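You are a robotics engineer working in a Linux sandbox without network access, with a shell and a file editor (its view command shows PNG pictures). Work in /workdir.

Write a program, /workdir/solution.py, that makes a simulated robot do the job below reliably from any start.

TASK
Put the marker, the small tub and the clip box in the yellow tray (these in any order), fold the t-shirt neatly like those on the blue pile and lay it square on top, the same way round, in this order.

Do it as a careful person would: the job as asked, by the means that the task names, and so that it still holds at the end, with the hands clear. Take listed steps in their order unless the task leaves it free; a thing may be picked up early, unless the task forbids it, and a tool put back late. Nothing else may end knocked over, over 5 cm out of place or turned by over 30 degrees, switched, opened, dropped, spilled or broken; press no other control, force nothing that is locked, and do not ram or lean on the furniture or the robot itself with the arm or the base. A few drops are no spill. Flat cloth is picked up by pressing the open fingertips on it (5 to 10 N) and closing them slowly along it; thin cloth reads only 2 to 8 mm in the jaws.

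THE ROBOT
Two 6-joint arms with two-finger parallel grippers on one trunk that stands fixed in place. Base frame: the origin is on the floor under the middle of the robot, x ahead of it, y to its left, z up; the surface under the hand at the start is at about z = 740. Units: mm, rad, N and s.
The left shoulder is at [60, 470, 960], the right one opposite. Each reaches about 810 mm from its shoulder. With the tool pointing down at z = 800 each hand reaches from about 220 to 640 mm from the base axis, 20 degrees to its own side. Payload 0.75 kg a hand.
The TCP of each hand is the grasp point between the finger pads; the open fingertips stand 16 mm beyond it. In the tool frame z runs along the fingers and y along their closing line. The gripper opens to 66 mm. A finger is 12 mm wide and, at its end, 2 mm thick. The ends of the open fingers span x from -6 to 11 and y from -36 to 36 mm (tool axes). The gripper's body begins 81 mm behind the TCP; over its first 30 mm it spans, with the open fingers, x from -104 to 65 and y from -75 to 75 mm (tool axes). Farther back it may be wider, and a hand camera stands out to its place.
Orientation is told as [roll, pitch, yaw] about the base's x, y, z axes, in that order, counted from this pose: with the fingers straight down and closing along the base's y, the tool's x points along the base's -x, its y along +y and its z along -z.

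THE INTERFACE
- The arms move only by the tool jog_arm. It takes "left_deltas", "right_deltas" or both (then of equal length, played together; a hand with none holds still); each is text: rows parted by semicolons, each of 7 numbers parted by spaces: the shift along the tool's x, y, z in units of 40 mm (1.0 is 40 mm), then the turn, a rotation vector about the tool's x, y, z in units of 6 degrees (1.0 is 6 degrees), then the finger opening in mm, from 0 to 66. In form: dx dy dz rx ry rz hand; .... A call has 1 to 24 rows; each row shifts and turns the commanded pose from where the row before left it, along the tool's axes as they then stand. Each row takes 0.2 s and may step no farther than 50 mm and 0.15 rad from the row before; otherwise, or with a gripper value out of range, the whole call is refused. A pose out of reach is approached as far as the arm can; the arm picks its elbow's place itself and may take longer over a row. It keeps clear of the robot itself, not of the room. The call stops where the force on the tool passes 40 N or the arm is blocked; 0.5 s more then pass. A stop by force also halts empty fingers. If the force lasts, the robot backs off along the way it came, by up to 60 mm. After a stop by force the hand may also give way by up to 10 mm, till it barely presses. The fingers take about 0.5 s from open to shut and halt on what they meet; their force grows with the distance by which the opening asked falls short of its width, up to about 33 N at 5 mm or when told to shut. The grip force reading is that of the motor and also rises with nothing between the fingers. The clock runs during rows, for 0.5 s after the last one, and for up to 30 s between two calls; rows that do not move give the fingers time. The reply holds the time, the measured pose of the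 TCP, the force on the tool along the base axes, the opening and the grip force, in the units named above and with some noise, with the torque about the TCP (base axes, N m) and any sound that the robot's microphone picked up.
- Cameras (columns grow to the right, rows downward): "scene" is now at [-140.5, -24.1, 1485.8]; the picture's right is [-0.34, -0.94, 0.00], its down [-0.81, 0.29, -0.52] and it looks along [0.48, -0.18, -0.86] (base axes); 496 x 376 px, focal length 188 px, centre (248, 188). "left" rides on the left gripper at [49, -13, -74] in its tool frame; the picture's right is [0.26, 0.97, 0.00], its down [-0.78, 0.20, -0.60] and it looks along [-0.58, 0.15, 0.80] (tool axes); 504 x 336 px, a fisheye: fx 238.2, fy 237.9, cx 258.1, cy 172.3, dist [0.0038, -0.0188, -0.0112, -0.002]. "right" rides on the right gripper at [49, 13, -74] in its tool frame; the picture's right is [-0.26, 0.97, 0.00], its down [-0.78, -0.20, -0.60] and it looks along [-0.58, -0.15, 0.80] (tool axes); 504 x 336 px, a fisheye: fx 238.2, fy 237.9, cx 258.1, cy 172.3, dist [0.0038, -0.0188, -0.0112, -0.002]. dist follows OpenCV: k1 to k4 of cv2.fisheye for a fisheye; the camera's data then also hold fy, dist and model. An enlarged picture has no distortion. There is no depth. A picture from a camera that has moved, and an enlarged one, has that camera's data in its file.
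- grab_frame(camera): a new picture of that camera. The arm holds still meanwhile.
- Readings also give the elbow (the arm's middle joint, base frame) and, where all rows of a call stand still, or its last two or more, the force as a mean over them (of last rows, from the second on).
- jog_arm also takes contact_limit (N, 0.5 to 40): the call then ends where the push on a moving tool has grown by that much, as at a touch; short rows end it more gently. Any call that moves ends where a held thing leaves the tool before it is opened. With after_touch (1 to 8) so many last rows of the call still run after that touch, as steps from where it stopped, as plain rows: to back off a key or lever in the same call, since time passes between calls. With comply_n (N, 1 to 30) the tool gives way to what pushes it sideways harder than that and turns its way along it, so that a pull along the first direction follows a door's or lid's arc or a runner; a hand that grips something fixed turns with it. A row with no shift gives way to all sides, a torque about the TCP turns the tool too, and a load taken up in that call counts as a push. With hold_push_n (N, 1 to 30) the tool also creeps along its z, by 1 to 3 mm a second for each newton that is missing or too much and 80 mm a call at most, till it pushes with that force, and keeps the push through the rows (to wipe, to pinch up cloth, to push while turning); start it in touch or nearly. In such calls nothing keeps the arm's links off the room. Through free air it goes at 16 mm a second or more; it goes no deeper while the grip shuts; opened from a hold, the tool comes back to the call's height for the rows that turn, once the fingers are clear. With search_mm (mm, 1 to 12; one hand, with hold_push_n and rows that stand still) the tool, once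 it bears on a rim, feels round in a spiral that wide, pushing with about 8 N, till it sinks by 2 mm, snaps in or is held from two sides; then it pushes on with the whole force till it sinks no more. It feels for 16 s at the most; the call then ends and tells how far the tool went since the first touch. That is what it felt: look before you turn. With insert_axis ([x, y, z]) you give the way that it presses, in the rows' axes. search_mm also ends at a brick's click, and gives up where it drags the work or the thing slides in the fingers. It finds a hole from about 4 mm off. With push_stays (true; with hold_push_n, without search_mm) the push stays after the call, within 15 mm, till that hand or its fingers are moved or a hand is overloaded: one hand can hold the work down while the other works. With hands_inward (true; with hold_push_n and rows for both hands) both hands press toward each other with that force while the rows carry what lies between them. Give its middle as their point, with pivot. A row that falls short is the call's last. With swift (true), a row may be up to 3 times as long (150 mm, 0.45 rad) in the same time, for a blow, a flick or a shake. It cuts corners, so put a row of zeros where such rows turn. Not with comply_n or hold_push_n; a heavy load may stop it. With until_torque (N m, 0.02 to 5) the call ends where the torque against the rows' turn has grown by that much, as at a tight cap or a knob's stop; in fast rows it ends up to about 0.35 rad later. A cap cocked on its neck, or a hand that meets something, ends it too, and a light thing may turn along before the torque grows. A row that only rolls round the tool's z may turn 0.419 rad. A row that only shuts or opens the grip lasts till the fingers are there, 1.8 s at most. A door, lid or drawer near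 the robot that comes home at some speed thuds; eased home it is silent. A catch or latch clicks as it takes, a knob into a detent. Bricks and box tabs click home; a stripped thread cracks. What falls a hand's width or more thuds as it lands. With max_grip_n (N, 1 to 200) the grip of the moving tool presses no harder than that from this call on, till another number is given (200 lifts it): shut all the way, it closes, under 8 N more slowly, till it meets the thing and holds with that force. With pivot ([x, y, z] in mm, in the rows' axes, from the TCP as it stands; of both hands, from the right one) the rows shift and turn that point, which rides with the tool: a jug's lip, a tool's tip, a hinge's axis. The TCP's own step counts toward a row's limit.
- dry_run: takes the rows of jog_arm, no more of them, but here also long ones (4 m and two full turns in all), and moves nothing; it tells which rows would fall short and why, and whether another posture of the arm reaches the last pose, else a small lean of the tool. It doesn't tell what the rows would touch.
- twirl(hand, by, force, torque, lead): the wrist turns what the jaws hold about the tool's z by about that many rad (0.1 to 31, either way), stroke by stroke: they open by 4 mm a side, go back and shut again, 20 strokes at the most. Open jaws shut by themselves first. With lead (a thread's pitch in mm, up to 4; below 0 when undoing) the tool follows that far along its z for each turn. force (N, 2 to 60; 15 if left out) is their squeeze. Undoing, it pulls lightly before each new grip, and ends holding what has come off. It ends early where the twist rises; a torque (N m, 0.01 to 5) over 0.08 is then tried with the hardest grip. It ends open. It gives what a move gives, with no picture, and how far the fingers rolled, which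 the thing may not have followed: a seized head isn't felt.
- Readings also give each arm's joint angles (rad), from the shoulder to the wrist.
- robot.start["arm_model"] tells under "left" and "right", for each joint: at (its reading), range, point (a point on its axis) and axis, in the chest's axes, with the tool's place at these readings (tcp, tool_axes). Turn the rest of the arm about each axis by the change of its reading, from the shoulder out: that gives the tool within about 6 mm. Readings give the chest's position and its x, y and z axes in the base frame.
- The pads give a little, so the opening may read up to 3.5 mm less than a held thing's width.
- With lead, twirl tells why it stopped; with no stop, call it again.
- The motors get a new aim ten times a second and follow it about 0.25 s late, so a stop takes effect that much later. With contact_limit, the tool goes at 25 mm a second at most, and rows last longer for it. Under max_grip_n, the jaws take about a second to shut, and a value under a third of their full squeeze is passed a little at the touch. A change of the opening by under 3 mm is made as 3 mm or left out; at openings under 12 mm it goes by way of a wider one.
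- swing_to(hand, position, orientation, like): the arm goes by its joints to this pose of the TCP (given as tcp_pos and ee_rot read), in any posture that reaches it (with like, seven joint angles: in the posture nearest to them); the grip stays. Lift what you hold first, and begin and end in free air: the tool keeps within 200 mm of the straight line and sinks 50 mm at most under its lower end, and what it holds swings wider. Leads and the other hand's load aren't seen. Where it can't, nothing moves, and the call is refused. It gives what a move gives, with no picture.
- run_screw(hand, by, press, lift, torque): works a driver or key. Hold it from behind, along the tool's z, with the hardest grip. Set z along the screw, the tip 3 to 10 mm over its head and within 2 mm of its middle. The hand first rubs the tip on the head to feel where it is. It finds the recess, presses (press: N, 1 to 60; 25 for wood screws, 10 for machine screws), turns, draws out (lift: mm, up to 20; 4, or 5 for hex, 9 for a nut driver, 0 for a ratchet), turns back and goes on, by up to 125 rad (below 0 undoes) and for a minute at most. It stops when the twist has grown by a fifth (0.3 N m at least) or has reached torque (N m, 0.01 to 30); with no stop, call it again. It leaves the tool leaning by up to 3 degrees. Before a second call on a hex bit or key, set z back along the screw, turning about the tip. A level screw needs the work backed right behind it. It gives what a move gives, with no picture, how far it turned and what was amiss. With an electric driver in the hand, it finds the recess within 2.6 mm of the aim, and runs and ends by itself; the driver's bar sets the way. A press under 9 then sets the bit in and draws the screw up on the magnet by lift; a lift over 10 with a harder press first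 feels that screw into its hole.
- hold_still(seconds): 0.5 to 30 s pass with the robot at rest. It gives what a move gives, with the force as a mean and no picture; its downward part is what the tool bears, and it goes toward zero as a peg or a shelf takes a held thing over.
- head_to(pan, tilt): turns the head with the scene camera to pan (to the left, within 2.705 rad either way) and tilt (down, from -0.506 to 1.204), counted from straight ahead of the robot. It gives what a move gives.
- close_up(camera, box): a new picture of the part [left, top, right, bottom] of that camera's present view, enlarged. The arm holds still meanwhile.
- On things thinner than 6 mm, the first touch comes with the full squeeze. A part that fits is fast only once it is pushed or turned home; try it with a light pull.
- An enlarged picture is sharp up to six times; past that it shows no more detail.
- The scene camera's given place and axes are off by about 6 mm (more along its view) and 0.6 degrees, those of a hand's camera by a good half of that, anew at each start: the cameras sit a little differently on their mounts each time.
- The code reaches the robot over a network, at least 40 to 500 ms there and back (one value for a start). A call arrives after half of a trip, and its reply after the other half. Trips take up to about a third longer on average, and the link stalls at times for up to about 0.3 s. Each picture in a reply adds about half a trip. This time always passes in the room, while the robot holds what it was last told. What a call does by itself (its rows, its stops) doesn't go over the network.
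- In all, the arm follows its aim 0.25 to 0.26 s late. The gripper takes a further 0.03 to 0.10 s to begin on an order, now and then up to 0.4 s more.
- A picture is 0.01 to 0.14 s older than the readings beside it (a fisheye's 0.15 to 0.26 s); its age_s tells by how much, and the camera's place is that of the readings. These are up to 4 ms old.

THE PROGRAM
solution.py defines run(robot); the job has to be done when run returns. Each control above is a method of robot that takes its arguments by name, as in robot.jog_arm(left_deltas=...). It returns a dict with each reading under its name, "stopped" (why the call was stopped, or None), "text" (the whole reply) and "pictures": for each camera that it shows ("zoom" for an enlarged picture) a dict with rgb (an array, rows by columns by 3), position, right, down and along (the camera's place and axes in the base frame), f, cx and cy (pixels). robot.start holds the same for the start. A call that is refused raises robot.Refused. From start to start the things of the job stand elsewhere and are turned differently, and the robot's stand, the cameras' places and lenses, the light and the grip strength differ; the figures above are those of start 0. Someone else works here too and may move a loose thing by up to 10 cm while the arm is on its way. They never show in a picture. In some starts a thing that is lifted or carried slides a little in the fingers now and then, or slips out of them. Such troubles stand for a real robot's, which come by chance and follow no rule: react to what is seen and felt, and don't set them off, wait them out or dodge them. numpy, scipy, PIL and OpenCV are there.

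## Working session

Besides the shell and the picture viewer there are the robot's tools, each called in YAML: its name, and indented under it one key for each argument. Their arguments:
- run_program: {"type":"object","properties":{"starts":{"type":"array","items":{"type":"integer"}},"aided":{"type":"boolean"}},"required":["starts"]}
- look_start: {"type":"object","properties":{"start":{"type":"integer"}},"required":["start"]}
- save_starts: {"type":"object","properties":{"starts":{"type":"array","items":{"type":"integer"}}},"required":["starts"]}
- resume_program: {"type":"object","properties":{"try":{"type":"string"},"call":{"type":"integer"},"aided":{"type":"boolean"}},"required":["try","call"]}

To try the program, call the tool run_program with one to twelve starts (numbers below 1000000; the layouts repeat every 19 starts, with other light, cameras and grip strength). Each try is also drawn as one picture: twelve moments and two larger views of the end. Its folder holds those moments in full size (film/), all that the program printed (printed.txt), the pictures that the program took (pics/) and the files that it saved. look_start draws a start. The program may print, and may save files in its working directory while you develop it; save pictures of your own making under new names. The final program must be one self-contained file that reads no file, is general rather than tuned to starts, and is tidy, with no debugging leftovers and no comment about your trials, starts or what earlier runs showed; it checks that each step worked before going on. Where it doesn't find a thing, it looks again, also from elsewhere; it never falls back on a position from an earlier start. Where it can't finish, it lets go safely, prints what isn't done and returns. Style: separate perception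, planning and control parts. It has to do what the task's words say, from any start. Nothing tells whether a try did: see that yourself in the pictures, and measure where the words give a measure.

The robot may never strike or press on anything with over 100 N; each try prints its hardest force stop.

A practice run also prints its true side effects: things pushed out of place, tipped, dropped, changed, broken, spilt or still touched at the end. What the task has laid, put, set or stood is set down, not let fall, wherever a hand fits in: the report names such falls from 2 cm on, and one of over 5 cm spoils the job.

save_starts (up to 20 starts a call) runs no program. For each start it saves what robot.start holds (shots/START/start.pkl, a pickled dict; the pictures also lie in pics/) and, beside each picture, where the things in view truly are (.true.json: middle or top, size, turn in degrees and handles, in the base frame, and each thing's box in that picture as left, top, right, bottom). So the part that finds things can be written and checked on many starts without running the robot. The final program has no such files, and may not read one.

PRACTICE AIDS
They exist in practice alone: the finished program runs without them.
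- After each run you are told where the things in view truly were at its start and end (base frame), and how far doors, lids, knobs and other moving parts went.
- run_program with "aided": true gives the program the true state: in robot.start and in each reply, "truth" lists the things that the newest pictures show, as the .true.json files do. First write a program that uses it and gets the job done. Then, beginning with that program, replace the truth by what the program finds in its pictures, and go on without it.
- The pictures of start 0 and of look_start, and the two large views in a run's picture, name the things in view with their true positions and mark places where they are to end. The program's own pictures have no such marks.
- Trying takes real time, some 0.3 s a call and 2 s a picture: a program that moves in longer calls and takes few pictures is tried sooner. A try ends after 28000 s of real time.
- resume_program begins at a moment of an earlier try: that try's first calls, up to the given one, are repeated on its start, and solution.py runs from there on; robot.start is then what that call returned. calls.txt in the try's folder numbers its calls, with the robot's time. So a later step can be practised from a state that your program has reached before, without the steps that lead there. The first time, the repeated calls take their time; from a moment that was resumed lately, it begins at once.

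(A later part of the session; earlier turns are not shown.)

View /workdir/tmp/b.png

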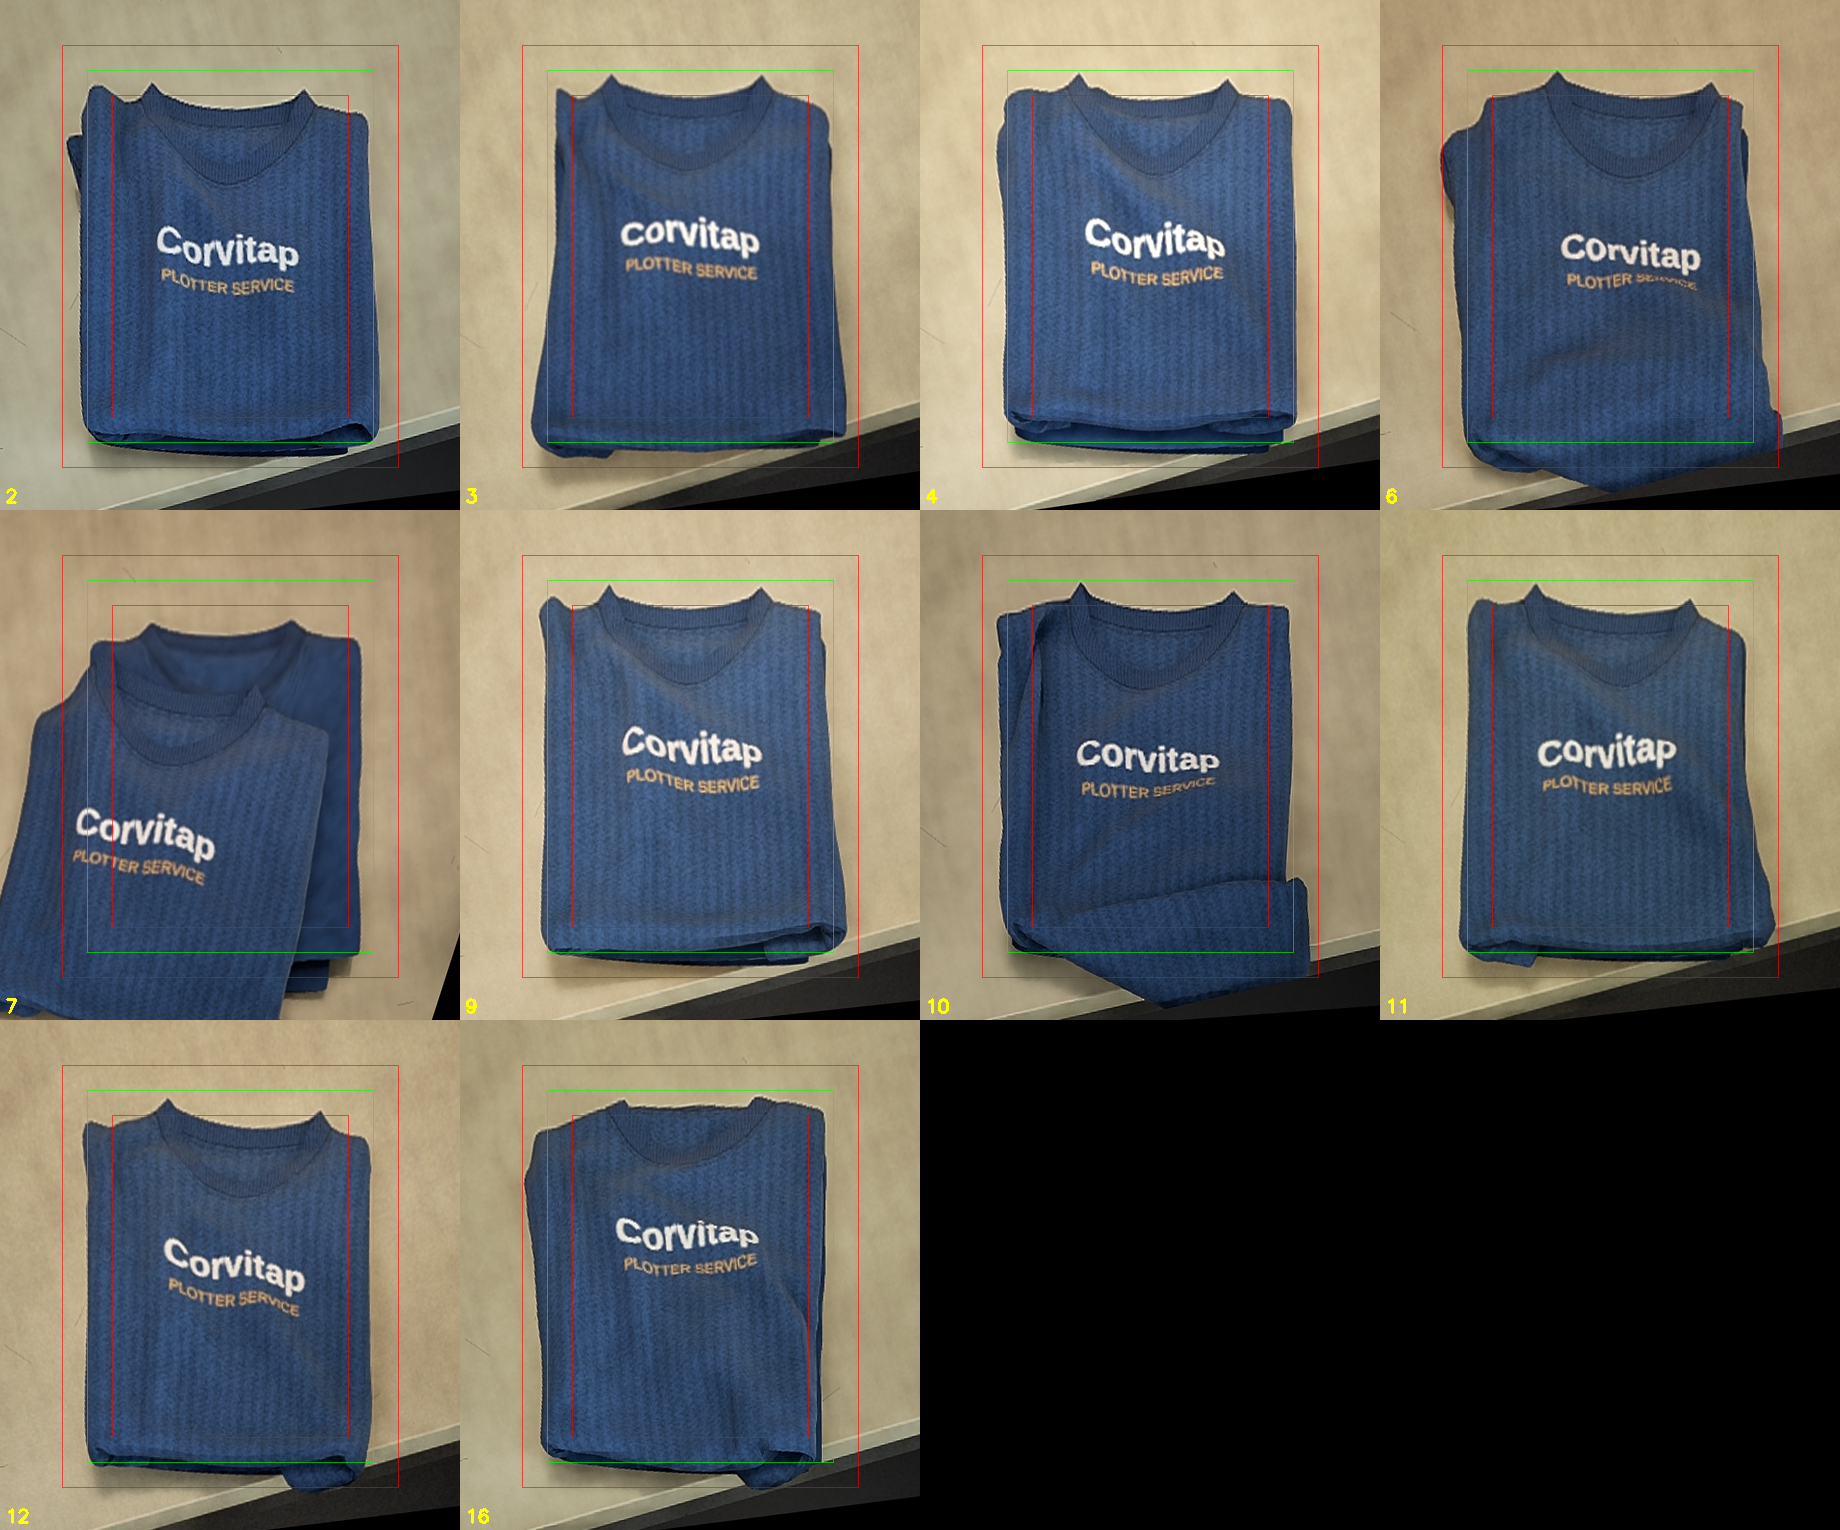

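```bash
cd /workdir; tail -22 runs/023_start7/log.txt | cut -c1-700; grep -h "reach" runs/02[0-3]*/log.txt | sed 's/.*w[0-9.]* *//' | cut -c1-220 | sed 's/[0-9]\+/N/g' | sort | uniq -c | sort -rn | head -20
```

```text
  #203 t=238.5 r=911 n=1 {} L[583.  81. 770.] e[ 2. -3.  2.] a[-0. -1. -0.] F[ 0. -0.  2.] w56.3 
  #204 t=239.4 r=922 n=1 {} L[581.  82. 767.] e[ 1. -2. -1.] a[-0. -0. -0.] F[ 2. -2.  0.] w56.3 
  #205 t=240.4 r=937 n=2 {} L[581.  83. 745.] e[-0. -1.  3.] a[ 0. -0.  0.] F[-6.  7.  7.] w56.3 R[321.  88. 748.] e[-0. -0.  6.] a[ 0. -0. -0.] F[1. 1. 6.] w55.6 
  #206 t=241.6 r=961 n=3 {'hold_push_n': 10, 'insert_axis': [-0.11970365523899029, 1.6029332774349777e-18, 0.9928096664618882]} L[584.  80. 745.] e[ 3. -3.  3.] a[-0. -1. -0.] F[-8.  8.  9.] w56.3 R[323.  90. 747.] e[1. 2. 5.] a[ 0. -0. -0.] F[ -4. -10.  12.] w56.0 
  #207 t=247.5 r=1065 n=2 {'max_grip_n': 200, 'hold_push_n': 10, 'insert_axis': [-0.11970365523899029, 1.6029332774349777e-18, 0.9928096664618882]} L[589.  75. 745.] e[ 5. -5. -0.] a[-1. -1. -1.] F[-10.   7.  12.] w4.5 R[327.  93. 747.] e[ 4.  3. -0.] a[ 1. -1. -0.] F[-1. -4. 12.] w6.6 
  #208 t=248.9 r=1085 n=4 {} L[580.  84. 764.] e[ -9.   9. -36.] a[ 1.  2. -0.] F[ 7. -7. -3.] w4.5 R[323.  79. 764.] e[ -4. -14. -38.] a[-3.  1. -0.] F[ 1. -0. -2.] w6.6 
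=> pinch {left:H(581,84;-178;[32.  1.]), right:H(322,88;10;[18.  3.])}
PILEFRAME F(431,-143;-14.1) HOLDS {'left': Hold(xy=array([580.8,  83.6]), yaw=np.float64(-178.29303741055304), tilt=array([31.7,  0.9])), 'right': Hold(xy=array([321.6,  87.9]), yaw=np.float64(9.70696258944696), tilt=array([17.7,  3. ]))}
  #215 t=255.8 r=1181 n=49 {} L[416. 150. 876.] e[0. 0. 0.] a[0. 0. 0.] F[ 9. -9. -0.] w3.8 R[314. -48. 754.] e[0. 0. 0.] a[0. 0. 0.] F[1. 6. 2.] w6.6 
  #216 t=257.0 r=1194 n=2 {} L[416. 150. 875.] e[-0. -0. -0.] a[-0.  0.  0.] F[ 9. -8. -0.] w3.8 R[314. -48. 754.] e[-0. -0.  0.] a[ 0. -0.  0.] F[2. 6. 2.] w6.6 
  #219 t=264.5 r=1295 n=30 {} L[ 236. -270. 1107.] e[ 9.  7. 23.] a[ 0. -2.  1.] F[-1.  8. -1.] w3.5 R[ 489. -352. 1078.] e[ 0.  2. -6.] a[1. 1. 0.] F[5. 4. 3.] w6.3 
  #221 t=269.7 r=1369 n=22 {} L[305.  20. 816.] e[ 2. -0.  5.] a[-0. -0.  0.] F[ 8. -8. -2.] w3.5 R[558. -61. 823.] e[-5. -3. 12.] a[-0.  0.  0.] F[-1.  1.  2.] w6.3 
  #223 t=271.7 r=1394 n=2 {} L[306.  21. 816.] e[4. 1. 5.] a[-0. -0.  0.] F[0. 0. 0.] w21.3 R[560. -64. 819.] e[-3. -6.  8.] a[-1. -0.  0.] F[-8. -6.  0.] w22.4 
  #224 t=273.3 r=1398 n=5 {} L[304.  42. 949.] e[-3.  2. -2.] a[ 1. -0.  0.] F[-1.  1. -3.] w21.3 R[567. -46. 931.] e[ -1.  -7. -20.] a[-2.  2. -0.] F[ 5.  3. -1.] w22.4 
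  #225 t=275.8 r=1401 n=9 {'swift': True} L[338. 475. 979.] e[-2. -5. -1.] a[-2. -0.  0.] F[5. 0. 2.] w21.3 R[ 340. -481.  983.] e[ 0. -1.  3.] a[0. 0. 1.] F[ 4. -0.  0.] w22.4 
LAID F(625,-180;-15.0) print in pile frame [ 11.  -10.7] -0.9
=> lay_on_pile None
## Tidying.fill () call 226 t 275.8 real 1402
## Tidying.find (clip box) call 227 t 275.8 real 1403
=> find F(838,444;-87.7)
=> fill None
END 1405
     32 ould meet the other arm; short by N.N mm and N.N rad)
     19 N: joint N at its end (N is at the shoulder); short by N.N mm and N.N rad)
     13 ould meet the robot's body; short by N.N mm and N.N rad)
      1 N: the arm is stretched; short by N.N mm and N.N rad)
      1 !! Folding shake_out Failure('a place on the cloth is out of reach')
```

```bash
cd /workdir; cat fake.py; tail -15 runs/023_start0/log.txt | cut -c1-300; ls runs/023_start0 | head -40
```

```text
DRAW=False
_T={t['name']:t for t in M.truth if 'centre' in t}
def _fr(n,d):
    t=_T.get(n); return Frame(t['centre'][:2],wrap(t['yaw']+90,180)) if t else d
ST={TRAY:Frame((360,190),8),TUB:_fr('small tub',Frame((600,300),0)),BOX:_fr('clip box',Frame((600,200),20)),MARKER:_fr('marker',Frame((600,100),70))}
locate=lambda kind,cam:ST[kind]
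def around(cls,name,before=None,after=None):
    f=getattr(cls,name)
    def g(s,*a,**k):
        if before: before(s,*a)
        o=f(s,*a,**k)
        if after: after(s,*a)
        return o
    setattr(cls,name,g)
def _put(s,item,*a): ST[item.kind]=Frame(ST[TRAY].place(item.slot),ST[TRAY].angle)
around(Tidying,'put_in',lambda s,item,*a:setattr(M,'held',item.width),_put)
GOAL=[None]
def _sl(s,goal): M.held=2.4; GOAL[0]=goal
def _rel(s):
    if GOAL[0]: ST[TRAY]=GOAL[0]; GOAL[0]=None
around(Tidying,'slide',_sl); around(Tidying,'release',None,_rel)
PL=[Frame((490+145*float(os.environ.get('X',0.5)),-740),float(os.environ.get('A',10)))]
Pile.candidates=lambda s,c:[PL[0]]
around(Pile,'draw',None,lambda s,goal,grips:PL.__setitem__(0,goal.moved((20,10),3) if len(grips)==1 else goal))
_pp=plan_push
def plan_push(*a):
    path,end=_pp(*a); PL[0]=end; print('push',show(a),'->',show(end),'contact',a[0].local(path[0].origin).round()); return path,end
R='/workdir/runs/019_start7/pics/%03d_zoom.png'
def stage(*k): M.stage=[load(R%i) for i in k]; M.k=1
def _shake(s): M.held=5.5; M.stage=[M.z[2],M.z[1]]; M.k=1
around(Folding,'shake_out',_shake)
around(Folding,'let_go',None,lambda s,*a:stage(*NEXT.pop(0)))
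NEXT=[(122,123),(144,),(182,)]
around(Folding,'lay_on_pile',lambda s:stage(144))
  #98 t=105.5 r=112 n=1 {} L[643. 166. 818.] e[-1.  0. -2.] a[-0. -0. -0.] F[10. -5. -2.] w41.8 
  #100 t=106.9 r=114 n=1 {} L[642. 165. 828.] e[1. 3. 8.] a[-0. -1.  0.] F[-4.  2. -2.] w41.8 
  #101 t=107.8 r=115 n=1 {} L[642. 161. 835.] e[ 2. -1. 15.] a[-0. -1. -0.] F[-9.  2. -1.] w41.8 
  #102 t=108.8 r=115 n=1 {} L[641. 160. 824.] e[ 0. -1.  4.] a[ 0. -0.  0.] F[-10.   5.   0.] w41.8 
  #104 t=110.2 r=117 n=1 {} L[641. 160. 823.] e[ 1. -2.  3.] a[ 0. -0.  0.] F[-4.  2.  1.] w41.8 
  #105 t=111.1 r=118 n=1 {} L[640. 160. 821.] e[ 0. -2.  1.] a[-0. -0. -0.] F[ 1. -1.  0.] w41.8 
  #107 t=112.5 r=120 n=1 {} L[644. 164. 821.] e[-0. -2.  1.] a[-0. -0. -0.] F[ 3. -0.  2.] w41.8 
  #109 t=113.9 r=122 n=1 {} L[641. 163. 817.] e[ 1.  1. -3.] a[-0.  0. -0.] F[ 3. -1.  1.] w41.8 
!! Tidying hover Failure('the marker does not lie still')
!! Tidying put_in Failure('the marker does not lie still')
!! Tidying fill Failure('the marker does not lie still')
## Folding.put_down () call 110 t 113.9 real 123
=> put_down None
  #111 t=116.0 r=124 n=4 {'swift': True} L[349. 475. 972.] e[ 9. -5. -8.] a[-1.  0. -1.] F[4. 1. 1.] w41.8 
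END 124
calls.txt
film
film.png
log.txt
m01_cal.pkl
pics
printed.txt
solution.py
```

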